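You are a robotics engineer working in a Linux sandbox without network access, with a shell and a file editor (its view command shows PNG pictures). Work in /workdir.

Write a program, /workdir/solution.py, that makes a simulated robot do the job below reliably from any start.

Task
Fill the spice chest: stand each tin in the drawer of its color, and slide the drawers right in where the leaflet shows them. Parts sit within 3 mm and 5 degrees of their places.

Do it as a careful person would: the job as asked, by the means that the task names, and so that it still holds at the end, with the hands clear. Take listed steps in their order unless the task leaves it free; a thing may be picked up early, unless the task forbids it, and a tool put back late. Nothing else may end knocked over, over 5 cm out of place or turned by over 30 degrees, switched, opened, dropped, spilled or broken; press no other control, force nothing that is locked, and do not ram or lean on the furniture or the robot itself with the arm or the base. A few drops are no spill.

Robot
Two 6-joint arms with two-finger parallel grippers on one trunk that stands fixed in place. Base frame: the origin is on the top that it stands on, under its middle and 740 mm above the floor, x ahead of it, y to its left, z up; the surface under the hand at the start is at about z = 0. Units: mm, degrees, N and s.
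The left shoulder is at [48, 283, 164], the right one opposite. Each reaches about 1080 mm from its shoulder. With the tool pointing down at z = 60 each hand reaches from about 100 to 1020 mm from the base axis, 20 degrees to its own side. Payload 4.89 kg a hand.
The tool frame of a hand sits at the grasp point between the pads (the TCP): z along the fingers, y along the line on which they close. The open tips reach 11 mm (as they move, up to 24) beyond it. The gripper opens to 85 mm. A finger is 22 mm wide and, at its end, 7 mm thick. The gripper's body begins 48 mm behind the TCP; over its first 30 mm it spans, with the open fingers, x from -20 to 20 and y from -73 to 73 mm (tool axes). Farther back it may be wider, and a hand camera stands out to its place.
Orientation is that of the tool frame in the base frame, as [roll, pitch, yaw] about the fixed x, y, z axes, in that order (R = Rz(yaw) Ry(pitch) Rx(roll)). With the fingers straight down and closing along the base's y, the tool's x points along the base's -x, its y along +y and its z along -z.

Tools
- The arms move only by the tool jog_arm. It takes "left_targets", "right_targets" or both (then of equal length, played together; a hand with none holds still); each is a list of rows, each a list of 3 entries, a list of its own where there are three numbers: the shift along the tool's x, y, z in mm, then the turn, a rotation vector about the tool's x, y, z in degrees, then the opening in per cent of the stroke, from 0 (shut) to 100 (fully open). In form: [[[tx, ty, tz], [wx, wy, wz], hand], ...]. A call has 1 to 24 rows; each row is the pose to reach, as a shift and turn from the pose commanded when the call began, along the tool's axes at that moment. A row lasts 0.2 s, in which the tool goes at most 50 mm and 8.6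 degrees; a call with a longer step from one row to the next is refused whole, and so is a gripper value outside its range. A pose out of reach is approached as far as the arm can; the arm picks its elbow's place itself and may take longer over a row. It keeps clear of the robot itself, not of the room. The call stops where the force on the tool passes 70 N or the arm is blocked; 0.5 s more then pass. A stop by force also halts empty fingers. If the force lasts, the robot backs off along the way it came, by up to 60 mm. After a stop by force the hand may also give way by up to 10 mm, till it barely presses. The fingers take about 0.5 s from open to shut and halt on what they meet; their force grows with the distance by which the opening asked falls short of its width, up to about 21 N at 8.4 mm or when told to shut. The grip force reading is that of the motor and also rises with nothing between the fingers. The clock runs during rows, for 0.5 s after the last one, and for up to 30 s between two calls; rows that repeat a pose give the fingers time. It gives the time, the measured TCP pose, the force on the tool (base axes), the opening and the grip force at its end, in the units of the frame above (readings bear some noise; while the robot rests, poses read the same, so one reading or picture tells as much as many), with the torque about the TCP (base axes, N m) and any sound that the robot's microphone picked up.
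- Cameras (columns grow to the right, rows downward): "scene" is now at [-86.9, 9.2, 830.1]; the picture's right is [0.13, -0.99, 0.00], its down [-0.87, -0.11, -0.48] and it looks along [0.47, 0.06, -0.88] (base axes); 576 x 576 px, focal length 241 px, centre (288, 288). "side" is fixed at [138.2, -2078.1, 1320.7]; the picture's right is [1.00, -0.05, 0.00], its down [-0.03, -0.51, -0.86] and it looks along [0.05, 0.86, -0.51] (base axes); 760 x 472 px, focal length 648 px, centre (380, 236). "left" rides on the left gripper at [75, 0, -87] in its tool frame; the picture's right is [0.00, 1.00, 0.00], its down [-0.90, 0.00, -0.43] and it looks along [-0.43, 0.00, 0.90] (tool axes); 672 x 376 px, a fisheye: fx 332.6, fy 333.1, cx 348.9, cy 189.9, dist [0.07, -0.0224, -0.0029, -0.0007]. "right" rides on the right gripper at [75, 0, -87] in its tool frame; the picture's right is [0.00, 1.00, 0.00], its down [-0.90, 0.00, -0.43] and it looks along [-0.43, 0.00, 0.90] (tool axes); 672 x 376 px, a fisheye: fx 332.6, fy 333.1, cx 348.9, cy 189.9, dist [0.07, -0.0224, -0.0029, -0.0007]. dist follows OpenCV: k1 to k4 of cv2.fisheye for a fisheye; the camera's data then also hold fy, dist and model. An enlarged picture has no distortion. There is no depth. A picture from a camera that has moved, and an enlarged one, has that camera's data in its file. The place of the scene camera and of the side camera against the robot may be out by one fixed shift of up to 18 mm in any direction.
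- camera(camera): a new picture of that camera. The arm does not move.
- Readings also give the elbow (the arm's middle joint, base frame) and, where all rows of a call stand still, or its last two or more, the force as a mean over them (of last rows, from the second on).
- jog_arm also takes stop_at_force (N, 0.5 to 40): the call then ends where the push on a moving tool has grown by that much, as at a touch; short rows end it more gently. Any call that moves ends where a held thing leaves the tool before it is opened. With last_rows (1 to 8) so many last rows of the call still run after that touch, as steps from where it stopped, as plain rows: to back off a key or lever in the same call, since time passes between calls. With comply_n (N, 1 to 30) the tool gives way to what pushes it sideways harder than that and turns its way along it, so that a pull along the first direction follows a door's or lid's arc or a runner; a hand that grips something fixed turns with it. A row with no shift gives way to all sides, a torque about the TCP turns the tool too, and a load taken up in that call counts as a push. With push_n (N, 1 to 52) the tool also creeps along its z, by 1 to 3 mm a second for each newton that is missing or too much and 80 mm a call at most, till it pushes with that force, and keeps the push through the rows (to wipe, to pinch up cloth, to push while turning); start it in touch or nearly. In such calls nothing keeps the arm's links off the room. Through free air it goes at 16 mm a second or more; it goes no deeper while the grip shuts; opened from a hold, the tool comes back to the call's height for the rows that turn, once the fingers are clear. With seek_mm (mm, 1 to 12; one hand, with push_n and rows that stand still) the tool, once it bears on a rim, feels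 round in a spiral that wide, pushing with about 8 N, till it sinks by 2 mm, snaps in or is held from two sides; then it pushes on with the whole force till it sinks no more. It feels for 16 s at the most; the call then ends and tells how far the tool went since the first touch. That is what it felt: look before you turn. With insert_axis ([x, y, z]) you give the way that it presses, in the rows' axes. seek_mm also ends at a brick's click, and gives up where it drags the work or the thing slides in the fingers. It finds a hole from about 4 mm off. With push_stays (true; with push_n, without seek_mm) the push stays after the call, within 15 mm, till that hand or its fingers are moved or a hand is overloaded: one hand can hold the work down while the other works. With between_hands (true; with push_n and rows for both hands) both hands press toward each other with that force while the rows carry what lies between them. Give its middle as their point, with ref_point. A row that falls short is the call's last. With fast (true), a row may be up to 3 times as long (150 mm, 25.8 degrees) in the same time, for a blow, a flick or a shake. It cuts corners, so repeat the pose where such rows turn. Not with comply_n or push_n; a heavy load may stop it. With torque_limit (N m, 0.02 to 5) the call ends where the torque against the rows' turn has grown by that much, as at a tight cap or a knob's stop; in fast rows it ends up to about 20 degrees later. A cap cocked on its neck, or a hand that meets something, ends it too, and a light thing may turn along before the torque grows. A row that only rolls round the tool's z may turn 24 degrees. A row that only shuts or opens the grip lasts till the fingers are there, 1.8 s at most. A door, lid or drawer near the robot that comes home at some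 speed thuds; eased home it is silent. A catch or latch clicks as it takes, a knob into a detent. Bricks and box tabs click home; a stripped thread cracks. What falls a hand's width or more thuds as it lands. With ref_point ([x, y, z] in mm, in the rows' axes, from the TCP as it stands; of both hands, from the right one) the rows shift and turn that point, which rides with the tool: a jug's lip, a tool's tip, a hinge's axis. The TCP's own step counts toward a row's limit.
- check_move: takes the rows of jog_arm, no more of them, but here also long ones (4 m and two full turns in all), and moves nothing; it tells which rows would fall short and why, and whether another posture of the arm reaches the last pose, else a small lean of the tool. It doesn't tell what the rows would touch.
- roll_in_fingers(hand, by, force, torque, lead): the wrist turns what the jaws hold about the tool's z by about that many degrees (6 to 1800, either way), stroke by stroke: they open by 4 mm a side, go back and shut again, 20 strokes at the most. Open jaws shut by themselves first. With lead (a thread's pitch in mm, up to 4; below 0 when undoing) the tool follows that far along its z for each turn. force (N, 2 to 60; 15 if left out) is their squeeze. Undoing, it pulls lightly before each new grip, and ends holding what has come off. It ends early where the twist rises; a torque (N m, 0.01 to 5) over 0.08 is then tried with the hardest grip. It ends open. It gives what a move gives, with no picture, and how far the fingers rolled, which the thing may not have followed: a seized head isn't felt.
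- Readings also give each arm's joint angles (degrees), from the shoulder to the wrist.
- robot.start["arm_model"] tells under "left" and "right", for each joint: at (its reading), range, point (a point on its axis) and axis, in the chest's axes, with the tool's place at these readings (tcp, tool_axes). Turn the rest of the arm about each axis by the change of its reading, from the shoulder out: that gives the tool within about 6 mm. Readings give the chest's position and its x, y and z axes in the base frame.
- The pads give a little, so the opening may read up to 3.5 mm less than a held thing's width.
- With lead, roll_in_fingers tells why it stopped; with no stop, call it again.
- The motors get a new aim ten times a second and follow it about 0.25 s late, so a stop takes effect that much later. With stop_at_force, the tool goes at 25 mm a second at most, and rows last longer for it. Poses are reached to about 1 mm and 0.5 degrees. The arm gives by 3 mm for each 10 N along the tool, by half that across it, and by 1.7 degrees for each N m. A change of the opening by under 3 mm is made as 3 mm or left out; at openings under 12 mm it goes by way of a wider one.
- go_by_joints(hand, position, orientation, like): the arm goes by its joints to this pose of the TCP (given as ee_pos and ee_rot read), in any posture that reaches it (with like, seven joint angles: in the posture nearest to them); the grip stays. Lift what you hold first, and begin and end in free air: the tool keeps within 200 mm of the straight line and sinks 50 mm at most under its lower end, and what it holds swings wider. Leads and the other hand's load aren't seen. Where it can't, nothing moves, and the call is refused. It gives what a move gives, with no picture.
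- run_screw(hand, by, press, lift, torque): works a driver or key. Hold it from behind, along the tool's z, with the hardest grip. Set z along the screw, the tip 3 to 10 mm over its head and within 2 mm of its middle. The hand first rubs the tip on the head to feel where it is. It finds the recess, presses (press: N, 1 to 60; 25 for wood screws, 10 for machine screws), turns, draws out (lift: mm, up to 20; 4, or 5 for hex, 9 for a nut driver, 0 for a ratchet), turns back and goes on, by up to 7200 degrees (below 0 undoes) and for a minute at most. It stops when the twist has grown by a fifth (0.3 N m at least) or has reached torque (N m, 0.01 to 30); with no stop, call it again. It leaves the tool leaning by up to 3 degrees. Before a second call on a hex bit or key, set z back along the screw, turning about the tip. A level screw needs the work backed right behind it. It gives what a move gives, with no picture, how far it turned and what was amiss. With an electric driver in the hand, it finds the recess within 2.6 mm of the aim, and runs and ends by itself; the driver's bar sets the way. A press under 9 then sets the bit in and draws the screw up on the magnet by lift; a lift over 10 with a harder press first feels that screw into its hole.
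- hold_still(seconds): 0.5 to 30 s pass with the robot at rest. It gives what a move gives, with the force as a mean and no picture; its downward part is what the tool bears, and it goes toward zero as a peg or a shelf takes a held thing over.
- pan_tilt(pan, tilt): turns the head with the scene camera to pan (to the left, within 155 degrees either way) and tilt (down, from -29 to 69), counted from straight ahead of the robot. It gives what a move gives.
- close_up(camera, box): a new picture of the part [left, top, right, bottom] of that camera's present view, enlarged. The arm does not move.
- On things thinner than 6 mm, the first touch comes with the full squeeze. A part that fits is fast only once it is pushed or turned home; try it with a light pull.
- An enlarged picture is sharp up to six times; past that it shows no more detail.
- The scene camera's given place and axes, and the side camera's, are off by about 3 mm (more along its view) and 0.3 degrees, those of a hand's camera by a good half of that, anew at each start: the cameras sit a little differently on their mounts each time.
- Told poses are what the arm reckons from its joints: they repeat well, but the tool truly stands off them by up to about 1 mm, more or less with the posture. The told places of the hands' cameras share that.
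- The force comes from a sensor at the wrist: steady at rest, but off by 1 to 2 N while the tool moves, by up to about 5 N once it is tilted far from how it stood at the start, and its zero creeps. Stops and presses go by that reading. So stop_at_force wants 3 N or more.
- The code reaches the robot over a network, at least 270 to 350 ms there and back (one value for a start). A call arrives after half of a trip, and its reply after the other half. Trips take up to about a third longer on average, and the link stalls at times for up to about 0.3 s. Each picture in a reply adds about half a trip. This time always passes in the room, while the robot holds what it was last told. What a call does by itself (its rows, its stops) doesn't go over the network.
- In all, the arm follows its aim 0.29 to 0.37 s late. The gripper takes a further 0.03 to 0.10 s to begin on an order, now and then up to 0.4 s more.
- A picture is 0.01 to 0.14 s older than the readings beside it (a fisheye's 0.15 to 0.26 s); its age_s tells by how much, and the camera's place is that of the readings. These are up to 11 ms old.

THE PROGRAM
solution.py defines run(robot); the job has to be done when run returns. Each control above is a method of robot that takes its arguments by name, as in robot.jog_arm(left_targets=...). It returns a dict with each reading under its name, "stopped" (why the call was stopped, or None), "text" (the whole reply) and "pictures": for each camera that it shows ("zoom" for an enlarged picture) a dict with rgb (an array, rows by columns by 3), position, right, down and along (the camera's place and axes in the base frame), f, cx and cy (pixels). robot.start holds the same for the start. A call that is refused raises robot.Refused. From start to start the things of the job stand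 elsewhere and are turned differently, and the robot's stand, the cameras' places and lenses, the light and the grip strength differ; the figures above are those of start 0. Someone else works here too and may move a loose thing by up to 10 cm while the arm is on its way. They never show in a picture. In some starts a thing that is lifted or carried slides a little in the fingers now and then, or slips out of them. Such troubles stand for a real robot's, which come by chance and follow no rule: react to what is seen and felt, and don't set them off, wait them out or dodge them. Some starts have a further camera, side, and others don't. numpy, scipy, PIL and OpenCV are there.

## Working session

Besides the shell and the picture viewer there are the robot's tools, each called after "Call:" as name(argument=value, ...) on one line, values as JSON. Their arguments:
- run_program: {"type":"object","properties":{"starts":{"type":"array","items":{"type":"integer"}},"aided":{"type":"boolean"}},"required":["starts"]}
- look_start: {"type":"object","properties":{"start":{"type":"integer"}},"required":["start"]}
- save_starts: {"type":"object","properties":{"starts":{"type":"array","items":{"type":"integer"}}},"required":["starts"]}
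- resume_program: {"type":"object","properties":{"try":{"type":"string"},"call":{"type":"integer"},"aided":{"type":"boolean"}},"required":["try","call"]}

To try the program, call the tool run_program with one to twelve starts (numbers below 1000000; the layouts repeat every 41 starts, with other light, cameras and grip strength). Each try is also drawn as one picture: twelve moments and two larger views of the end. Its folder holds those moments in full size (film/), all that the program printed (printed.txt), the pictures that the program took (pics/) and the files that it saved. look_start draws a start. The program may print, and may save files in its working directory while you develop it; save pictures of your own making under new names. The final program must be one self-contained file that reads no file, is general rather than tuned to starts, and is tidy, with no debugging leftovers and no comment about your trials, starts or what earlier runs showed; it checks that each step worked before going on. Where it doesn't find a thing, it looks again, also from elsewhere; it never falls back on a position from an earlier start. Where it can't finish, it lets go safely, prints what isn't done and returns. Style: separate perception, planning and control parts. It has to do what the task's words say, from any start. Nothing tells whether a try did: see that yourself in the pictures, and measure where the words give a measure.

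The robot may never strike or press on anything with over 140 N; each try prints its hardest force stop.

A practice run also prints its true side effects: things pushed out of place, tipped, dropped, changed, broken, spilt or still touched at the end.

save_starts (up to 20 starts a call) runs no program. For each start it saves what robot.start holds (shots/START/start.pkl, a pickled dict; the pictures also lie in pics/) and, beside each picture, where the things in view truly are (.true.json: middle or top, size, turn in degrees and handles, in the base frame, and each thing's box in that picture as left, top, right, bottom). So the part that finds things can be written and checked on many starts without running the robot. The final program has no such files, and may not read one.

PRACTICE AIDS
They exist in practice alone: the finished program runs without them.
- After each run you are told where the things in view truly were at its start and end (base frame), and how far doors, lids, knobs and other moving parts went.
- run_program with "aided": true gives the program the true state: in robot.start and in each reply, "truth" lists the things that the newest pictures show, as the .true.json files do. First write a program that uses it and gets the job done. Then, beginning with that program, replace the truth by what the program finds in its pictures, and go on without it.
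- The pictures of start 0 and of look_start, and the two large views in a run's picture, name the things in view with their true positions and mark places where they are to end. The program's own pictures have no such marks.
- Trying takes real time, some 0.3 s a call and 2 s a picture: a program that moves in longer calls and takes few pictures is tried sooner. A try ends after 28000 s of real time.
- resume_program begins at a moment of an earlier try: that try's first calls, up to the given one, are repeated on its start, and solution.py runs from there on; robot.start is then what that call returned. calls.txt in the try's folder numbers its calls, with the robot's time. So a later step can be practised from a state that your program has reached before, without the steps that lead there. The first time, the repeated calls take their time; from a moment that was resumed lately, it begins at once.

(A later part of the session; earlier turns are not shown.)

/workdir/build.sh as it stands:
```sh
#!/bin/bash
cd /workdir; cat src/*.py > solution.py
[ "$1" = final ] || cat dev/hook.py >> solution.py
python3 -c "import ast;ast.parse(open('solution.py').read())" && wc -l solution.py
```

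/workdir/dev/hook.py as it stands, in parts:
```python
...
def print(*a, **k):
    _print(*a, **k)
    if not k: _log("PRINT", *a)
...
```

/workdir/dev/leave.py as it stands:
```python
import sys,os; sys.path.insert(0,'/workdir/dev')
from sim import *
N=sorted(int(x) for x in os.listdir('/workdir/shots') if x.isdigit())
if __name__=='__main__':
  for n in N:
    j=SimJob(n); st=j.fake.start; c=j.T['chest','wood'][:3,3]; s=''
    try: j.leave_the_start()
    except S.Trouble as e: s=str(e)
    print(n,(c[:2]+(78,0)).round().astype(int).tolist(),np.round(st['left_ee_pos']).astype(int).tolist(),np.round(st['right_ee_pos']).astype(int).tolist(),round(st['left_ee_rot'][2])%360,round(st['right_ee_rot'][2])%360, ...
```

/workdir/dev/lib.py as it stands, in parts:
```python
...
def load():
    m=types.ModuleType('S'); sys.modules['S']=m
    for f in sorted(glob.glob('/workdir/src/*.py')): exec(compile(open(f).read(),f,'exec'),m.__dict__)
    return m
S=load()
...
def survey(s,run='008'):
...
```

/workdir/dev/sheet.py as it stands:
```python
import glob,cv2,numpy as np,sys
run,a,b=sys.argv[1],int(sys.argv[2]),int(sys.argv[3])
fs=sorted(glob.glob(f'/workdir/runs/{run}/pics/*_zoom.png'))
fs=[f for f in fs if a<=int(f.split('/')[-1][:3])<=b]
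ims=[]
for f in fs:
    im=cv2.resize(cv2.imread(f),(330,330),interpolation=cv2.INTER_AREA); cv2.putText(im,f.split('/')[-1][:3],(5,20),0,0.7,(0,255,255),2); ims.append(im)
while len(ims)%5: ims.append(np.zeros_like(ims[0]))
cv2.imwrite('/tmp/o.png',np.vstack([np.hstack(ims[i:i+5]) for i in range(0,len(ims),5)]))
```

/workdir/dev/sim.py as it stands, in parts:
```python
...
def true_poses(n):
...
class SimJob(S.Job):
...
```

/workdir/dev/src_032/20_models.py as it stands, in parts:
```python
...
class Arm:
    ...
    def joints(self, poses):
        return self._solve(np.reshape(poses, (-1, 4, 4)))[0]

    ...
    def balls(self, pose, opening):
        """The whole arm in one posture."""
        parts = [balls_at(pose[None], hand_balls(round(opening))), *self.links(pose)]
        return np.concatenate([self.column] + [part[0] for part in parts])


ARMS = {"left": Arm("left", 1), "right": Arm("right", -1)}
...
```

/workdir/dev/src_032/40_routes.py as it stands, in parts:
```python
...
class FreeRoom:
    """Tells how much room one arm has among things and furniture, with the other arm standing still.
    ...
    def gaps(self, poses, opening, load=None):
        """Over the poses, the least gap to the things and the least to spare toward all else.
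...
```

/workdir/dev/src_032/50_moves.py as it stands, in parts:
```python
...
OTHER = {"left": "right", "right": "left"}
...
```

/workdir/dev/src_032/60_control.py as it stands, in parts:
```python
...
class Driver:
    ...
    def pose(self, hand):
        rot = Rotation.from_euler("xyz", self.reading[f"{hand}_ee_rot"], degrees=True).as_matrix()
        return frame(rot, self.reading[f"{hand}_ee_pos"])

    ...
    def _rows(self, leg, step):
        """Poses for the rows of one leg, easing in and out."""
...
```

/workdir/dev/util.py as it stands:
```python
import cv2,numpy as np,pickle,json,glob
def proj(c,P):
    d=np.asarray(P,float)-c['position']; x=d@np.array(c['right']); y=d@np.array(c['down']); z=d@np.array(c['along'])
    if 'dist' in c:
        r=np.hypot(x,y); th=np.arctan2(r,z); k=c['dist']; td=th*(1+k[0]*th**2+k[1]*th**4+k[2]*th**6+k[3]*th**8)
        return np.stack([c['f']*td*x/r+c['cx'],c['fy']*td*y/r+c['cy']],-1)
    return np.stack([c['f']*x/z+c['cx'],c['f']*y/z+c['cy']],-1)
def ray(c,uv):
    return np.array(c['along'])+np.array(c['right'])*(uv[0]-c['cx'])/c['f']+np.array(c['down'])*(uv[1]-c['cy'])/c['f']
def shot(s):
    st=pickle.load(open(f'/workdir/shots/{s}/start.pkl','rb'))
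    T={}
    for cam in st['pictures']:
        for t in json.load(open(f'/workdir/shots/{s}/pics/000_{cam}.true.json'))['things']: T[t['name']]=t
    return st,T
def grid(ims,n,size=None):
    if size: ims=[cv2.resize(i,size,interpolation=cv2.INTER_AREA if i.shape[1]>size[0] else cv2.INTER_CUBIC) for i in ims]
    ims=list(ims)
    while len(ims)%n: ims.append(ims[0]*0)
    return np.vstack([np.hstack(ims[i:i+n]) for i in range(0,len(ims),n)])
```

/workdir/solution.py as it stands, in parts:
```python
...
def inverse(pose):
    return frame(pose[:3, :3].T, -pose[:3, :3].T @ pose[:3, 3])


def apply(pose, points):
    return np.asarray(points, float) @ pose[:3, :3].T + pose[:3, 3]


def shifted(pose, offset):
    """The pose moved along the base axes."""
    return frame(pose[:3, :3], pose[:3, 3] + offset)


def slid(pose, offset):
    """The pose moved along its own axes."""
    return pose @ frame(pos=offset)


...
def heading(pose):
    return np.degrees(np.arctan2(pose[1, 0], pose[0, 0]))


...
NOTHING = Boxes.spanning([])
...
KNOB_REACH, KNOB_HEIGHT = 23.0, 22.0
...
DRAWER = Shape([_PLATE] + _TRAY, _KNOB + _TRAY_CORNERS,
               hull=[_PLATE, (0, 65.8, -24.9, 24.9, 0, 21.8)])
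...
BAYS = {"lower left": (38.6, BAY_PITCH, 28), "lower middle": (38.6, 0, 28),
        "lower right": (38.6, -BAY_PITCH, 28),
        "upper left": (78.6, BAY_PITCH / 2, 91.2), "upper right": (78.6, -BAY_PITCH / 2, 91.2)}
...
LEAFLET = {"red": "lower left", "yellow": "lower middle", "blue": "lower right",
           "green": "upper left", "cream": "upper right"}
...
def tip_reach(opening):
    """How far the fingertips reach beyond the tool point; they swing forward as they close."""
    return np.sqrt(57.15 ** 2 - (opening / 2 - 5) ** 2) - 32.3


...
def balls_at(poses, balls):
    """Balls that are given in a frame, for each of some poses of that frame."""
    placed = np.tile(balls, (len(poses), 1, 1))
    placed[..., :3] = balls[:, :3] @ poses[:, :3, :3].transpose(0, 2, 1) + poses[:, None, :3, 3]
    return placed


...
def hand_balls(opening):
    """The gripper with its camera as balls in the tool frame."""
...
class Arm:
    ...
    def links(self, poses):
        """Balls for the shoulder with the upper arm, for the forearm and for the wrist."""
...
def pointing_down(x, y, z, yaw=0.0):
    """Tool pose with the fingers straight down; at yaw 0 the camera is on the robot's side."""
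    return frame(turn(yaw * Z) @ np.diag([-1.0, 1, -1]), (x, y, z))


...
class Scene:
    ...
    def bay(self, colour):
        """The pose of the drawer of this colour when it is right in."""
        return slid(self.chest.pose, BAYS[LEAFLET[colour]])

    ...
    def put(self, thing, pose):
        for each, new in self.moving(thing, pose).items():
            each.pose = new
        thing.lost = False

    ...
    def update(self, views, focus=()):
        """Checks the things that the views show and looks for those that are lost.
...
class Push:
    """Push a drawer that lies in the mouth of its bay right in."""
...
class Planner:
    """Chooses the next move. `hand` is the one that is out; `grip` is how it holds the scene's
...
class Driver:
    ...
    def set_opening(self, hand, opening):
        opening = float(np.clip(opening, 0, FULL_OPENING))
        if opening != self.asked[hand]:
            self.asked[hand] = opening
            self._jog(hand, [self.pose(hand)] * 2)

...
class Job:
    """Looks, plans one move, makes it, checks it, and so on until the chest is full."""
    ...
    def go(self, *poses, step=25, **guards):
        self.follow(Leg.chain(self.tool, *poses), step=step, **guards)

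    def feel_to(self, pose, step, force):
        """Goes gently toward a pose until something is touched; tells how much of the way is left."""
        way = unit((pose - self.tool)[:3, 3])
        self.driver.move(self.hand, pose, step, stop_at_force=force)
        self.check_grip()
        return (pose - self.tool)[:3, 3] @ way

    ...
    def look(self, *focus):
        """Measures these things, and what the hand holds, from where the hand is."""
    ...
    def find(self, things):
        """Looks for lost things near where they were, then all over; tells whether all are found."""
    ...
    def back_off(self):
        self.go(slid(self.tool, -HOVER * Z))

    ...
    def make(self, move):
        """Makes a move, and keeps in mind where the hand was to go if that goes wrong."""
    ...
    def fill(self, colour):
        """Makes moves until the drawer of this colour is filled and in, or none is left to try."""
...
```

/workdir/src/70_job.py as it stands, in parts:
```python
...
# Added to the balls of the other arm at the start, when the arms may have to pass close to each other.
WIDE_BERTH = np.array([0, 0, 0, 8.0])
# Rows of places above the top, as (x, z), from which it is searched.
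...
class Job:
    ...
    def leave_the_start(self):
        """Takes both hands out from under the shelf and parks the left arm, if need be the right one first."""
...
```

```bash
cd /workdir; ls runs/033_start6065/pics | grep zoom.png | cut -c1-3 | tr '\n' ' '; python3 dev/sheet.py 033_start6065 75 170; cat > /tmp/r.py <<'E'
import sys; sys.path.insert(0,'/workdir/dev')
from leave import *
j=SimJob(6061,true_poses(0)); d=j.driver
for h in S.ARMS: print(h,d.pose(h)[:3,3],S.ARMS[h].joints(d.pose(h)).round(1))
f=j.follow
def fol(path,hand=None,**k):
    print('follow',hand,[l.end[:3,3].round().tolist() for l in path],[len(d._rows(l,44)) for l in path])
    al=S.FreeRoom(S.ARMS[hand],S.NOTHING,S.NOTHING,d.balls(S.OTHER[hand]))
    for l in path: print('   ',[round(al.gaps(p,85)[1]) for p in d._rows(l,44)])
    return f(path,hand,**k)
j.follow=fol
j.leave_the_start()
E
python3 /tmp/r.py
```

```text
007 009 012 014 018 027 031 037 041 049 053 059 063 067 075 078 088 098 102 109 113 119 122 130 133 139 142 149 153 158 163 166 173 176 185 195 200 208 211 216 220 226 229 235 238 241 245 251 254 260 263 266 273 276 284 294 297 302 311 315 320 324 327 334 337 345 354 357 365 368 373 377 380 387 390 398 408 410 left [472.1 480.1 361.3] [[-27.1 -13.2  99.4  86.3  90.  -27. ]]
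right [561.2   5.  314.1] [[28.5 20.8 70.  90.9 90.  28.4]]
follow left [[230.0, 480.0, 330.0]] [8]
    [30, 30, 30, 30, 30, 7, 9, 8]
follow right [[250.0, 5.0, 314.0]] [9]
    [30, 30, 30, 30, 30, 30, 30, 27, 13]
follow left [[230.0, 480.0, 380.0], [310.0, 480.0, 320.0], [310.0, 190.0, 320.0], [0.0, 190.0, 715.0]] [3, 5, 9, 14]
    [12, 15, 16]
    [23, 11, 13, 24, 30]
    [26, 30, 30, 30, 30, 30, 30, 30, 19]
    [17, 20, 30, 30, 30, 30, 30, 30, 30, 30, 30, 30, 30, 30]
```

View /tmp/o.png

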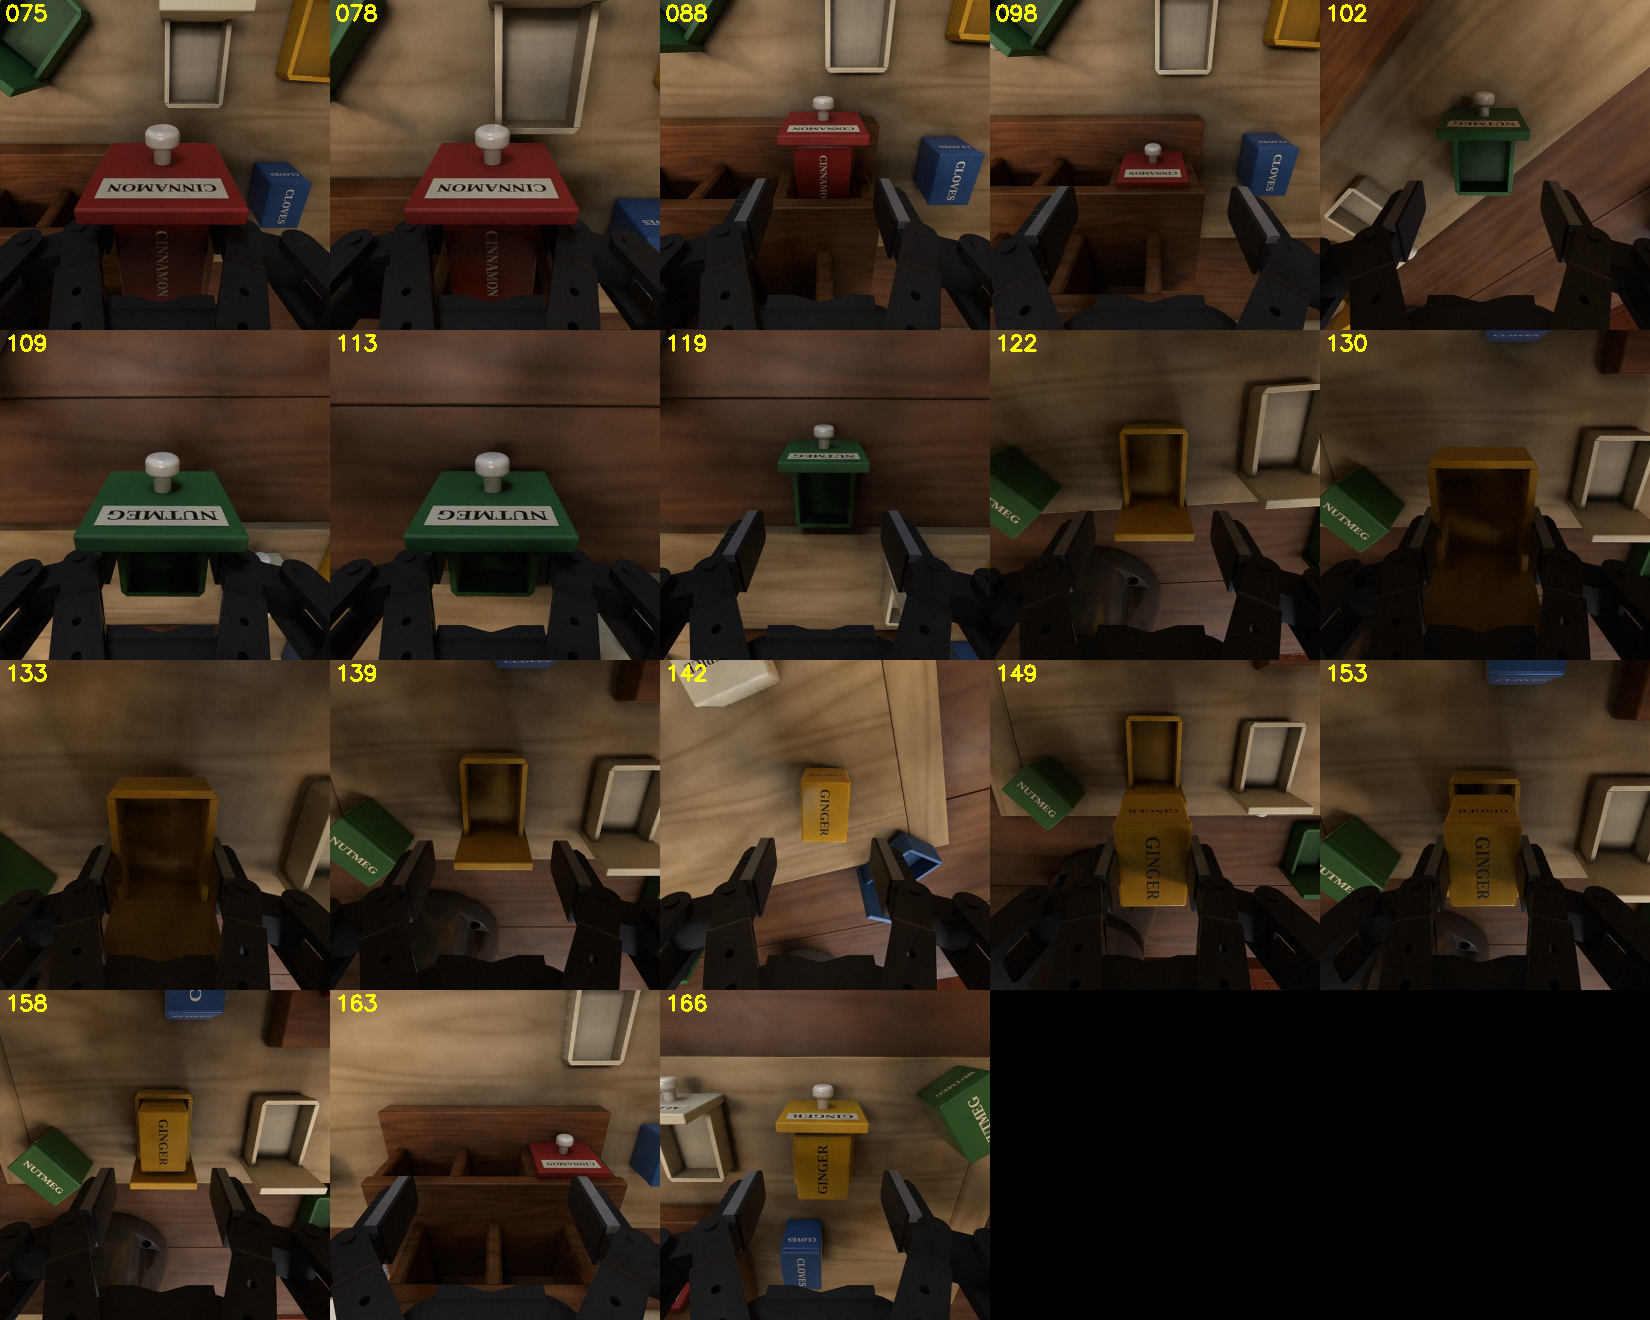

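```bash
cd /workdir; python3 dev/sheet.py 033_start6065 173 200; cat src/*.py > solution.py; cat >> solution.py <<'E'


def run(robot):
    job = Job(robot); d = job.driver; old = d._jog
    def jog(hand, poses, **g):
        s = old(hand, poses, **g)
        al = FreeRoom(ARMS[hand], NOTHING, NOTHING, d.balls(OTHER[hand]))
        print(hand, len(poses), poses[-1][:3, 3].round(), d.pose(hand)[:3, 3].round(), [round(al.gaps(p, 85)[1]) for p in poses], round(al.gaps(d.pose(hand), 85)[1]),
              [ln[:300] for ln in d.reading["text"].splitlines() if "reach" in ln or "short" in ln])
        return s
    d._jog = jog
    job.leave_the_start()
E
```

```text
(no output)
```

View /tmp/o.png

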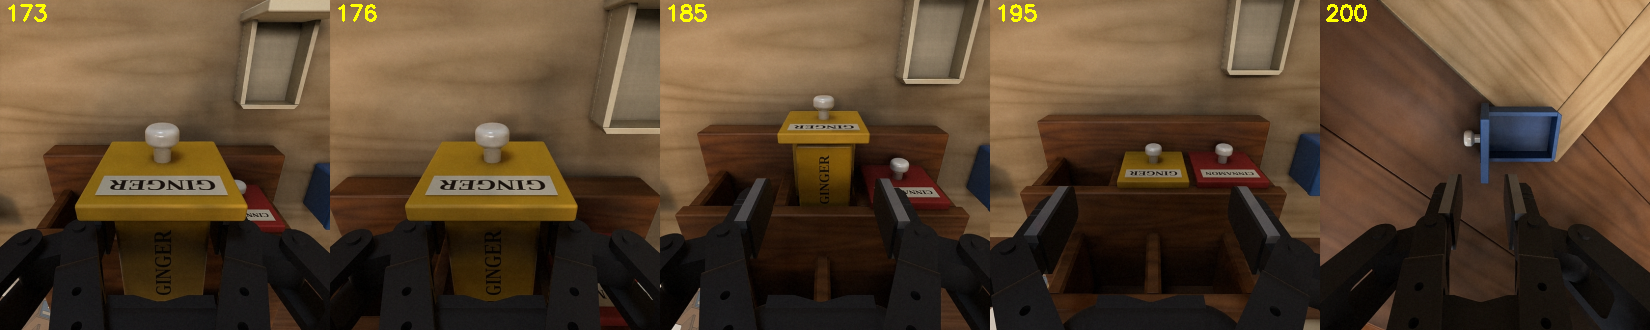

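Call:
run_program(starts=[6061], aided=true)

```text
start 6061: the program ran to its end; ended at 20 s after 6 calls; force stops 0; side effects: none; picture: runs/035_start6061/film.png
truly, at the start (base frame, mm): red spice drawer middle [173.0, -77.0, 38.0], turned -87.0 degrees; cinnamon tin middle [366.0, 391.0, 36.0], turned -1.0 degrees; yellow spice drawer middle [209.0, 357.0, 43.0], turned -163.0 degrees; ginger tin middle [337.0, -123.0, 36.0], turned 156.0 degrees; blue spice drawer middle [209.0, -181.0, 43.0], turned -111.0 degrees; cloves tin middle [416.0, 314.0, 36.0], turned -171.0 degrees; green spice drawer middle [144.0, 115.0, 29.0], turned 53.0 degrees; nutmeg tin middle [253.0, 459.0, 36.0], turned 22.0 degrees; cream spice drawer middle [148.0, 243.0, 29.0], turned 51.0 degrees; allspice tin middle [389.0, -30.0, 36.0], turned -90.0 degrees; spice chest leaflet middle [635.0, -171.0, 133.0], turned -92.0 degrees; spice chest middle [409.0, 150.0, 107.0], turned -90.0 degrees; birch pastry board middle [349.0, 150.0, 7.0], turned -90.0 degrees
truly, at the end (base frame, mm): red spice drawer middle [173.0, -77.0, 38.0], turned -87.0 degrees; cinnamon tin middle [366.0, 391.0, 36.0], turned -1.0 degrees; yellow spice drawer middle [209.0, 357.0, 43.0], turned -163.0 degrees; ginger tin middle [337.0, -123.0, 36.0], turned 156.0 degrees; blue spice drawer middle [209.0, -181.0, 43.0], turned -111.0 degrees; cloves tin middle [416.0, 314.0, 36.0], turned -171.0 degrees; green spice drawer middle [144.0, 115.0, 29.0], turned 53.0 degrees; nutmeg tin middle [253.0, 459.0, 36.0], turned 22.0 degrees; cream spice drawer middle [148.0, 243.0, 29.0], turned 51.0 degrees; allspice tin middle [389.0, -30.0, 36.0], turned -90.0 degrees
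left 8 [230. 480. 330.] [231. 479. 330.] [30, 30, 30, 30, 30, 7, 9, 8] 8 []
right 9 [250.   5. 314.] [254.   5. 314.] [30, 30, 30, 30, 30, 30, 30, 29, 15] 18 ['right hand out of reach, approached as far as the arm can: row 9 (row 9: the arm would meet the other arm; short by 4.0 mm and 0.0 degrees)']
left 17 [310. 190. 320.] [231. 480. 330.] [13, 20, 22, 23, 11, 13, 24, 30, 26, 30, 30, 30, 30, 30, 30, 30, 17] 8 ['left hand out of reach, approached as far as the arm can: row 1 (row 1: the arm would meet the other arm; short by 12.0 mm and 0.0 degrees)']
Parking: the arm was stopped on its way: the arm fell short.
right 14 [   0. -190.  715.] [  -0. -190.  715.] [16, 16, 30, 24, 24, 30, 30, 30, 30, 30, 30, 30, 30, 30] 30 []
left 17 [310. 190. 320.] [309. 190. 320.] [13, 20, 25, 23, 11, 13, 24, 30, 26, 30, 30, 30, 30, 30, 30, 30, 30] 30 []
left 14 [  0. 190. 715.] [  2. 192. 716.] [30, 30, 30, 30, 30, 30, 30, 30, 30, 30, 30, 30, 30, 30] 30 []
```

```bash
cd /workdir; cp dev/final_032.py solution.py; cat > /tmp/r.py <<'E'
import sys; sys.path.insert(0,'/workdir/dev')
from leave import *
def parts(h,p):
    p=S.pointing_down(*p); return dict(zip(("hand","upper","fore","wrist"),[x[0] for x in [S.balls_at(p[None],S.hand_balls(85)),*S.ARMS[h].links(p)]]))
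for L,R in (((231,479,330),(254,5,314)),((152.6,663.3,325),(239.8,47.5,349.5))):
    a,b=parts('left',L),parts('right',R); out=[]
    for i in a:
        for k in b:
            g=np.linalg.norm(a[i][:,None,:3]-b[k][None,:,:3],axis=2)-a[i][:,None,3]-b[k][None,:,3]
            u,v=np.unravel_index(g.argmin(),g.shape); out.append((round(g.min(),1),i,int(u),a[i][u].round().tolist(),k,int(v),b[k][v].round().tolist()))
    for o in sorted(out)[:4]: print(o)
    print()
E
python3 /tmp/r.py
```

```text
(np.float64(46.3), 'fore', 0, [53.0, 53.0, 420.0, 62.0], 'hand', 132, [173.0, 5.0, 414.0, 21.0])
(np.float64(55.3), 'upper', 12, [53.0, 53.0, 420.0, 53.0], 'hand', 132, [173.0, 5.0, 414.0, 21.0])
(np.float64(110.4), 'fore', 0, [53.0, 53.0, 420.0, 62.0], 'wrist', 3, [178.0, -61.0, 556.0, 45.0])
(np.float64(119.4), 'upper', 12, [53.0, 53.0, 420.0, 53.0], 'wrist', 3, [178.0, -61.0, 556.0, 45.0])

(np.float64(26.7), 'fore', 0, [242.0, 186.0, 498.0, 62.0], 'hand', 30, [246.0, 111.0, 436.0, 8.0])
(np.float64(35.7), 'upper', 12, [242.0, 186.0, 498.0, 53.0], 'hand', 30, [246.0, 111.0, 436.0, 8.0])
(np.float64(59.8), 'fore', 0, [242.0, 186.0, 498.0, 62.0], 'wrist', 6, [240.0, 48.0, 592.0, 45.0])
(np.float64(68.8), 'upper', 12, [242.0, 186.0, 498.0, 53.0], 'wrist', 6, [240.0, 48.0, 592.0, 45.0])
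```

```bash
cd /workdir; sed -i 's/^WIDE_BERTH = np.array(\[0, 0, 0, 8.0\])/WIDE_BERTH = np.array([0, 0, 0, 22.0])/' src/70_job.py; (for m in "real" "far 0 150" "any 0 300"; do LIM=45 python3 dev/leave3.py $m; done > /tmp/n1 2>&1 & for m in "real" "far 0 150" "any 0 200"; do python3 dev/leave4.py $m; done > /tmp/n2 2>&1 & wait); tail -n 50 /tmp/n1 /tmp/n2 | cut -c1-200
```

```text
==> /tmp/n1 <==
real bad 0 shortfalls 0 of 86
far bad 0 shortfalls 0 of 148
any bad 0 shortfalls 0 of 297

==> /tmp/n2 <==
real 86
((38, 'right', [230.0, 35.0, 330.0]), 23, 23)
((38, 'right', [270.0, 37.0, 278.0]), 38, 38)
((38, 'right', [310.0, 48.0, 330.0]), 6050, 6050)
((38, 'right', [270.0, 5.0, 314.0]), 6061, 6061)
((65, 'left', [230.0, 84.0, 330.0]), 31, 31)
((69, 'left', [290.0, 458.0, 330.0]), 11, 11)
far 149
((22, 'right', [310.0, 50.0, 330.0]), 18, 36)
((22, 'right', [290.0, 58.0, 292.0]), 67, 36)
((23, 'right', [310.0, 31.0, 330.0]), 82, 36)
((23, 'right', [350.0, 83.0, 301.0]), 140, 7006)
((26, 'right', [350.0, 91.0, 330.0]), 133, 23)
((27, 'right', [356.0, 93.0, 326.0]), 48, 20)
any 200
((38, 'right', [270.0, 69.0, 330.0]), 105, 6050)
((38, 'right', [270.0, 52.0, 330.0]), 108, 23)
((38, 'right', [330.0, 72.0, 289.0]), 134, 38)
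((38, 'right', [230.0, 37.0, 298.0]), 137, 38)
((38, 'right', [310.0, 21.0, 258.0]), 140, 38)
((38, 'right', [230.0, 31.0, 320.0]), 147, 23)
```

```bash
cd /workdir; ./build.sh final; cat > dev/bias.py <<'E'
import sys,glob,pickle; sys.path.insert(0,'/workdir/dev')
from lib import *
import collections
R=collections.defaultdict(list)
for f in sorted(glob.glob('/workdir/runs/02[2567]_start*/updates.pkl')):
    U=pickle.load(open(f,'rb')); cy=None
    for u in U:
        t=u['truth']
        if 'chest' in t: cy=t['chest']['centre']
        if cy is None or u['after']['chest'][0] is None: continue
        ch=u['after']['chest'][0]; pos=np.array(u['views'][0]['pic']['position'])
        hand='R' if np.allclose(u['cam'][0],U[0]['cam'][0]) else 'L'
        if 'chest' in u['focus']:
            R[hand,'chest est-true y', 'held' if u['held'] else 'free'].append(S.apply(ch,(78,0,0))[1]-cy[1]); R[hand,'chest yaw','held' if u['held'] else 'free'].append(S.heading(ch))
        for c,b in S.LEAFLET.items():
            n=c+' drawer'; bay=S.BAYS[b]
            if n in t and n in u['focus']+[u['held']] and u['after'][n][0] is not None:
                x=np.array(t[n]['centre'])-cy; dy=x[1]-bay[1]; out=(bay[0]-78+21.4)-x[0]; est=S.apply(u['after'][n][0],S.DRAWER.middle)
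                if abs(dy)<6 and -3<out<80:
                    dz=x[2]+cy[2]-(14+bay[2]+28.5)
                    st='home' if out<2 else 'half' if out<60 and not u['held'] else 'held low' if dz<12 else 'held high'
                    if abs(dz)>90: continue
                    R[hand,'true dy',st].append(dy); R[hand,'est-true',st].append(est[1]-t[n]['centre'][1]); R[hand,'est rel chest',st].append(S.apply(S.inverse(ch),est)[1]-bay[1])
for k in sorted(R): v=np.array(R[k]); print(k,len(v),'%.2f +- %.2f'%(v.mean(),v.std()))
E
python3 dev/bias.py; cat > /tmp/r.py <<'E'
import sys; sys.path.insert(0,'/workdir/dev')
from leave import *
j=SimJob(0); j.scene.update=lambda v,f=(): None; j.leave_the_start(); f=j.follow
def fol(path,hand=None,**k): print(hand,[l.end[:3,3].round().tolist() for l in path]); return f(path,hand,**k)
j.follow=fol; j.survey(60-np.array([240,80,-80,-270]))
E
python3 /tmp/r.py
```

```text
2439 solution.py
('L', 'chest est-true y', 'free') 72 0.17 +- 0.44
('L', 'chest est-true y', 'held') 19 0.19 +- 0.66
('L', 'chest yaw', 'free') 72 0.00 +- 0.18
('L', 'chest yaw', 'held') 19 0.04 +- 0.17
('L', 'est rel chest', 'half') 18 -0.05 +- 0.38
('L', 'est rel chest', 'held high') 20 -0.18 +- 0.85
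('L', 'est rel chest', 'held low') 18 -0.20 +- 0.39
('L', 'est rel chest', 'home') 56 -0.91 +- 0.49
('L', 'est-true', 'half') 18 0.03 +- 0.21
('L', 'est-true', 'held high') 20 0.09 +- 0.36
('L', 'est-true', 'held low') 18 0.01 +- 0.43
('L', 'est-true', 'home') 56 -0.16 +- 0.57
('L', 'true dy', 'half') 18 0.07 +- 0.57
('L', 'true dy', 'held high') 20 -0.12 +- 0.76
('L', 'true dy', 'held low') 18 -0.06 +- 0.80
('L', 'true dy', 'home') 56 -0.75 +- 0.44
('R', 'chest est-true y', 'free') 233 0.10 +- 0.41
('R', 'chest est-true y', 'held') 64 0.13 +- 0.57
('R', 'chest yaw', 'free') 233 0.01 +- 0.17
('R', 'chest yaw', 'held') 64 0.02 +- 0.21
('R', 'est rel chest', 'half') 64 0.01 +- 0.60
('R', 'est rel chest', 'held high') 64 0.18 +- 0.68
('R', 'est rel chest', 'held low') 64 0.07 +- 0.41
('R', 'est rel chest', 'home') 132 -0.83 +- 0.38
('R', 'est-true', 'half') 64 -0.04 +- 0.54
('R', 'est-true', 'held high') 64 0.02 +- 0.44
('R', 'est-true', 'held low') 64 0.02 +- 0.43
('R', 'est-true', 'home') 132 0.02 +- 0.44
('R', 'true dy', 'half') 64 0.18 +- 0.71
('R', 'true dy', 'held high') 64 0.25 +- 0.78
('R', 'true dy', 'held low') 64 0.14 +- 0.75
('R', 'true dy', 'home') 132 -0.74 +- 0.44
None [[215.0, -180.0, 352.0]]
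None [[215.0, -20.0, 352.0]]
None [[215.0, 140.0, 352.0]]
None [[215.0, 330.0, 352.0]]
```

```bash
cd /workdir; for r in $(ls -d runs/026_start* | head -2); do grep -A14 "MOVE push" $r/log.txt | cut -c1-190 | head -48; done
```

```text
[89|193] MOVE push red drawer right
[90|196]    jog r 2 [347.4, 113.2, 134.9] err [-0.1, -0.1, -0.1] 0.1 op 0.0 F [0.1, 0.3, -0.4]  
[91|198]    jog r 4 [283.7, 112.7, 146.5] err [-0.1, -0.8, -0.1] 0.4 op 0.0 F [0.4, 0.3, 0.3]  
[92|202]    jog r 16 [284.0, 113.8, 77.1] err [0.2, 0.3, 0.5] 0.3 op 0.0 F [0.4, 0.7, 0.2] {'stop_at_force': 6} 
[93|207]    jog r 24 [334.5, 114.0, 76.8] err [-4.8, 0.8, 0.2] 0.4 op 0.0 F [-2.1, 0.2, 0.4] {'stop_at_force': 5} STOP stopped in row 24 (right hand): the force on the tool changed by as muc
[94|210]    jog r 7 [324.5, 113.4, 146.0] err [-0.0, -0.6, -0.8] 0.0 op 0.0 F [-0.4, 0.6, -0.4]  
[95|212]    jog r 2 [324.5, 113.5, 146.0] err [0.0, 0.1, 0.0] 0.0 op 85.2 F [-0.2, 0.5, -0.2]  
[96|213]    jog r 2 [344.2, 113.0, 157.6] err [-0.1, -0.2, 0.6] 0.3 op 85.2 F [-0.4, 0.2, 0.2]  
[97|213] LOOK #18 0.2s held=None
[97|213]       chest  q0.83 [409.0, 50.0, 107.0] d [-0.1, -0.1, -0.0] 0.0 err [0.2, -0.3, -0.0] yaw 0.2 tilt 0.0/0
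[97|213]       red drawer  q0.91 [390.0, 113.0, 70.0] d [0.5, -0.8, -0.0] 0.0 err [-0.6, -0.5, -0.5] yaw 0.1 tilt 0.0/0
[97|213] MOVE green drawer right -> [230.0, -171.0, 14.0] w49.8 c0 lean 0
[98|216]    jog r 2 [344.3, 113.0, 157.7] err [0.1, 0.0, 0.1] 0.1 op 68.3 F [-0.3, 0.2, 0.2]  
[99|220]    jog r 15 [254.4, -31.8, 108.1] err [0.1, 0.0, -0.2] 0.4 op 68.3 F [0.0, 0.4, 0.3]  
[100|220] LOOK #19 0.1s held=None
--
[197|411] MOVE push yellow drawer left
[198|414]    jog l 2 [339.8, 50.0, 141.3] err [0.0, -0.1, -0.2] 0.0 op 0.0 F [-0.1, 0.2, -0.1]  
[199|415]    jog l 3 [277.4, 49.5, 146.4] err [0.5, -0.3, -0.2] 0.1 op 0.0 F [0.1, 0.0, 0.0]  
[200|419]    jog l 16 [277.2, 49.8, 77.0] err [0.3, 0.0, 0.4] 0.1 op 0.0 F [-0.3, 0.0, 0.0] {'stop_at_force': 6} 
[201|425]    jog l 24 [334.0, 50.2, 76.6] err [-0.4, 0.4, -0.1] 0.1 op 0.0 F [-0.4, 0.1, 0.1] {'stop_at_force': 5} 
[202|427]    jog l 3 [335.4, 49.5, 76.3] err [-4.2, -0.3, -0.3] 0.3 op 0.0 F [-0.9, -0.4, 0.1] {'stop_at_force': 5} STOP stopped in row 3 (left hand): the force on the tool changed by as muc
[203|429]    jog l 7 [324.9, 49.9, 146.4] err [-0.5, 0.4, 0.1] 0.1 op 0.0 F [-0.2, -0.2, -0.5]  
[204|431]    jog l 2 [325.0, 49.8, 146.2] err [0.1, -0.1, -0.2] 0.0 op 85.2 F [-0.3, -0.2, -0.2]  
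[205|432]    jog l 2 [344.7, 50.1, 157.3] err [0.1, 0.3, 0.3] 0.3 op 85.2 F [-0.4, -0.1, 0.1]  
[206|432] LOOK #42 0.3s held=None
[206|432]       chest  q0.85 [410.0, 50.0, 107.0] d [0.1, -0.1, 0.0] 0.0 err [0.6, -0.2, -0.0] yaw 0.1 tilt 0.0/0
[206|432]       yellow drawer  q0.94 [391.0, 48.0, 70.0] d [-0.3, -1.5, 0.0] 0.2 err [-0.5, -0.6, -0.5] yaw -0.1 tilt 0.0/0
[206|432] MOVE blue drawer left -> [230.0, 30.0, 14.0] w49.8 c0 lean 0
[207|435]    jog l 2 [344.6, 49.8, 157.4] err [-0.1, -0.3, 0.1] 0.5 op 68.3 F [-0.3, 0.0, -0.5]  
[208|439]    jog l 11 [199.4, -296.7, 109.6] err [0.1, -0.8, 1.3] 0.5 op 68.3 F [0.3, 0.3, -0.3]  
--
[294|614] MOVE push blue drawer right
[295|618]    jog r 2 [339.3, -14.3, 135.7] err [0.1, 0.0, -0.2] 0.0 op 0.0 F [0.0, 0.2, -0.3]  
[296|619]    jog r 3 [278.0, -14.4, 146.5] err [0.4, -0.1, -0.1] 0.1 op 0.0 F [-0.1, 0.3, 0.6]  
[297|624]    jog r 16 [277.6, -13.7, 77.0] err [0.0, 0.6, 0.4] 0.1 op 0.0 F [-0.2, 0.2, 0.5] {'stop_at_force': 6} 
[298|629]    jog r 24 [333.4, -13.4, 76.8] err [-0.5, 0.1, 0.1] 0.2 op 0.0 F [-1.1, -0.5, 0.3] {'stop_at_force': 5} 
[299|631]    jog r 3 [334.6, -13.2, 76.9] err [-4.4, 0.2, 0.3] 0.4 op 0.0 F [-2.1, 0.0, 0.7] {'stop_at_force': 5} STOP stopped in row 3 (right hand): the force on the tool changed by as much
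[300|633]    jog r 7 [324.4, -13.8, 146.8] err [-0.2, -0.6, -0.1] 0.1 op 0.0 F [-0.6, 0.2, -0.3]  
[301|635]    jog r 2 [324.5, -13.7, 146.7] err [0.1, 0.1, -0.1] 0.0 op 85.2 F [-0.5, 0.5, -0.4]  
[302|636]    jog r 2 [344.0, -13.7, 156.9] err [-0.0, -0.3, -0.1] 0.2 op 85.2 F [-0.7, 0.0, 0.2]  
[303|636] LOOK #62 0.6s held=None
[303|636]       chest  q0.82 [409.0, 50.0, 107.0] d [-0.1, -0.2, -0.0] 0.1 err [-0.3, 0.0, -0.0] yaw 0.2 tilt 0.0/0
[303|636]       blue drawer  q0.94 [390.0, -15.0, 70.0] d [-0.3, -1.4, -0.0] 0.0 err [-1.3, 0.2, -0.5] yaw 0.2 tilt 0.0/0
[303|636] MOVE green tin right -> [269.0, 58.0, 33.0] w54.0 c5 lean 15
[304|641]    jog r 2 [343.9, -13.7, 156.8] err [-0.1, 0.0, -0.1] 0.1 op 72.4 F [-0.8, -0.2, 0.1]  
[305|647]    jog r 24 [170.8, 315.5, 102.6] err [-0.5, 0.1, 0.1] 0.3 op 72.4 F [0.2, -0.6, 0.3]  
--
[93|203] MOVE push red drawer right
[94|205]    jog r 2 [346.9, 213.6, 135.9] err [0.0, 0.0, -0.3] 0.0 op 0.0 F [-0.1, -0.3, -0.5]  
[95|207]    jog r 4 [283.5, 214.3, 147.0] err [0.1, 0.6, 0.4] 0.3 op 0.0 F [0.4, -1.2, 0.2]  
[96|211]    jog r 16 [283.2, 213.5, 75.9] err [-0.2, -0.2, -0.7] 0.3 op 0.0 F [-0.1, -0.1, 0.8] {'stop_at_force': 6} 
[97|217]    jog r 24 [335.1, 213.2, 76.0] err [-3.5, -0.4, -0.6] 0.2 op 0.0 F [-1.6, -0.3, 0.3] {'stop_at_force': 5} STOP stopped in row 24 (right hand): the force on the tool changed by as 
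[98|219]    jog r 7 [325.2, 213.1, 146.6] err [0.1, -0.1, 0.6] 0.0 op 0.0 F [-0.3, -0.2, 0.2]  
[99|221]    jog r 2 [325.3, 213.2, 146.4] err [0.1, 0.1, -0.2] 0.0 op 85.3 F [-0.3, -0.2, 0.5]  
[100|223]    jog r 2 [344.4, 214.0, 156.8] err [-0.0, 0.4, -0.2] 0.5 op 85.3 F [-0.3, -0.5, -0.3]  
[101|223] LOOK #18 0.3s held=None
[101|223]       chest  q0.84 [409.0, 150.0, 107.0] d [-0.1, 0.1, -0.0] 0.0 err [0.2, 0.1, -0.0] yaw -0.0 tilt 0.0/0
[101|223]       red drawer  q0.97 [390.0, 213.0, 71.0] d [-0.3, -0.8, -0.0] 0.0 err [0.2, -0.3, -0.5] yaw 0.0 tilt 0.0/0
[101|223] MOVE green drawer right -> [109.0, 150.0, 0.0] w49.8 c0 lean 0
[102|226]    jog r 2 [344.5, 213.7, 157.8] err [0.1, -0.3, 1.0] 0.0 op 68.5 F [-0.2, -0.1, -0.1]  
[103|230]    jog r 20 [233.8, 109.0, 107.7] err [0.4, -0.6, -0.6] 0.5 op 68.5 F [0.4, -0.5, -0.3]  
[104|230] LOOK #19 0.1s held=None
--
[251|561] MOVE push yellow drawer right
[252|564]    jog r 2 [340.4, 150.2, 136.2] err [0.1, 0.1, -0.1] 0.0 op 0.0 F [-0.2, -0.1, -1.0]  
[253|565]    jog r 4 [276.6, 150.7, 146.7] err [-0.7, -0.1, 0.1] 0.1 op 0.0 F [0.7, 0.0, -0.6]  
[254|570]    jog r 16 [277.5, 151.4, 76.4] err [0.2, 0.6, -0.2] 0.2 op 0.0 F [0.5, -0.2, 0.5] {'stop_at_force': 6} 
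[255|575]    jog r 24 [334.3, 150.4, 77.2] err [-0.2, 0.1, 0.6] 0.3 op 0.0 F [-0.7, -0.1, -0.2] {'stop_at_force': 5} 
[256|577]    jog r 3 [334.8, 149.8, 77.3] err [-4.9, -0.4, 0.7] 0.2 op 0.0 F [-0.7, -0.5, 0.3] {'stop_at_force': 5} STOP stopped in row 3 (right hand): the force on the tool changed by as mu
[257|579]    jog r 7 [324.8, 149.8, 146.5] err [-0.0, 0.0, -0.8] 0.0 op 0.0 F [-0.4, -0.1, -0.3]  
[258|581]    jog r 2 [324.8, 149.8, 146.3] err [0.0, 0.0, -0.2] 0.0 op 85.3 F [-0.3, 0.0, -0.4]  
[259|582]    jog r 2 [344.6, 150.1, 157.6] err [-0.1, -0.1, 0.6] 0.3 op 85.3 F [0.5, -0.8, 0.1]  
[260|582] LOOK #49 0.2s held=None
[260|582]       chest  q0.87 [409.0, 150.0, 107.0] d [-0.5, 0.1, -0.0] 0.0 err [0.1, 0.2, -0.0] yaw -0.0 tilt 0.0/0
[260|582]       yellow drawer  q0.97 [390.0, 149.0, 70.0] d [0.0, -1.1, -0.0] 0.0 err [0.2, 0.1, -0.5] yaw 0.0 tilt 0.0/0
[260|582] MOVE blue drawer right -> [229.0, -10.0, 14.0] w6.8 c12 lean 0
[261|585]    jog r 2 [344.5, 150.1, 157.3] err [-0.1, 0.0, -0.3] 0.1 op 24.8 F [0.4, -0.6, -0.2]  
[262|591]    jog r 24 [178.4, -74.4, 136.8] err [-0.2, 1.0, 0.4] 0.2 op 24.8 F [0.3, 1.0, -0.5]  
--
[340|746] MOVE push blue drawer right
[341|750]    jog r 2 [341.6, 87.4, 136.0] err [0.0, -0.1, -0.2] 0.1 op 0.0 F [-0.2, -0.2, -0.2]  
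[342|751]    jog r 4 [278.2, 89.1, 146.7] err [-0.2, 0.3, 0.1] 0.3 op 0.0 F [-0.3, -0.5, -0.7]  
[343|756]    jog r 16 [277.8, 89.2, 76.8] err [-0.6, 0.4, 0.2] 0.2 op 0.0 F [-0.2, -0.2, 0.0] {'stop_at_force': 6} 
[344|761]    jog r 24 [334.9, 86.6, 76.7] err [0.6, -0.6, 0.1] 0.6 op 0.0 F [-0.8, -0.2, 0.7] {'stop_at_force': 5} 
[345|763]    jog r 3 [334.9, 86.7, 76.4] err [-4.6, -0.3, -0.2] 0.4 op 0.0 F [-1.6, -0.8, -0.1] {'stop_at_force': 5} STOP stopped in row 3 (right hand): the force on the tool changed by as m
[346|765]    jog r 7 [324.9, 87.2, 146.3] err [-0.0, 0.5, -0.1] 0.0 op 0.0 F [0.4, -0.1, -0.8]  
[347|767]    jog r 2 [324.9, 87.3, 146.1] err [0.0, 0.1, -0.2] 0.0 op 85.3 F [0.3, -0.2, -1.1]  
[348|768]    jog r 2 [344.6, 86.6, 156.9] err [0.1, -0.4, -0.1] 0.2 op 85.3 F [0.3, 0.1, -0.3]  
[349|768] LOOK #67 1.4s held=None
[349|768]       chest  q0.86 [409.0, 150.0, 107.0] d [-0.2, -0.3, -0.0] 0.0 err [0.1, 0.2, -0.0] yaw 0.0 tilt 0.0/0
[349|768]       blue drawer  q0.97 [390.0, 86.0, 70.0] d [-0.4, -1.1, -0.0] 0.0 err [-1.1, -0.1, -0.5] yaw 0.0 tilt 0.0/0
[349|768] MOVE green tin left -> green drawer w38.0 c1 lean 15
[350|775]    jog r 18 [-2.0, -187.9, 714.7] err [-2.0, 2.1, -0.3] 0.4 op 85.3 F [0.8, 0.6, -0.5]  
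[351|781]    jog l 23 [229.4, 331.9, 421.3] err [-0.6, -0.2, -0.2] 0.2 op 56.1 F [-0.3, -0.2, -0.3]  
--
```

```bash
cd /workdir; cat > dev/push_exp.py <<'E'


def run(robot):
    job = Job(robot); sc = job.scene; d = job.driver
    job.leave_the_start(); job.find(sc.parts); job.fill("red")
    dr = sc.drawers["red"]; f = open("exp.txt", "w", buffering=1)
    def rel():
        p = inverse(sc.bay("red")) @ dr.pose
        return np.round([p[0, 3], p[1, 3], heading(p)], 2).tolist()
    old = Planner.way_to_push; var = {}
    def way(self, push):
        w = old(self, push); y = sc.bay("red")[:3, 1]
        if w: w.poses = [shifted(p, (var["c"] + var["d"] * (i == 2)) * y) for i, p in enumerate(w.poses)]
        return w
    Planner.way_to_push = way
    for c, drift in [(0, 0), (2, 0), (-2, 0), (4, 0), (-4, 0), (0, 1.0), (0, 2.0)] * 3:
        bay = sc.bay("red"); g = bay @ pointing_down(-20, 0, KNOB_HEIGHT - 7 + tip_reach(14))
        d.set_opening(job.hand, 30); job.go(shifted(g, 60 * Z), g); d.set_opening(job.hand, 0)
        out = shifted(g, -45 * bay[:3, 0]); job.feel_to(out, 4, 10); d.set_opening(job.hand, 30); job.back_off()
        sc.put(dr, slid(bay, -45 * X)); job.look(dr); job.look(dr); before = rel()
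        var.update(c=c, d=drift); job.make(Push(dr, job.hand)); print(c, drift, before, rel(), file=f)
E
cat src/*.py dev/push_exp.py > solution.py
```

```text
(no output)
```

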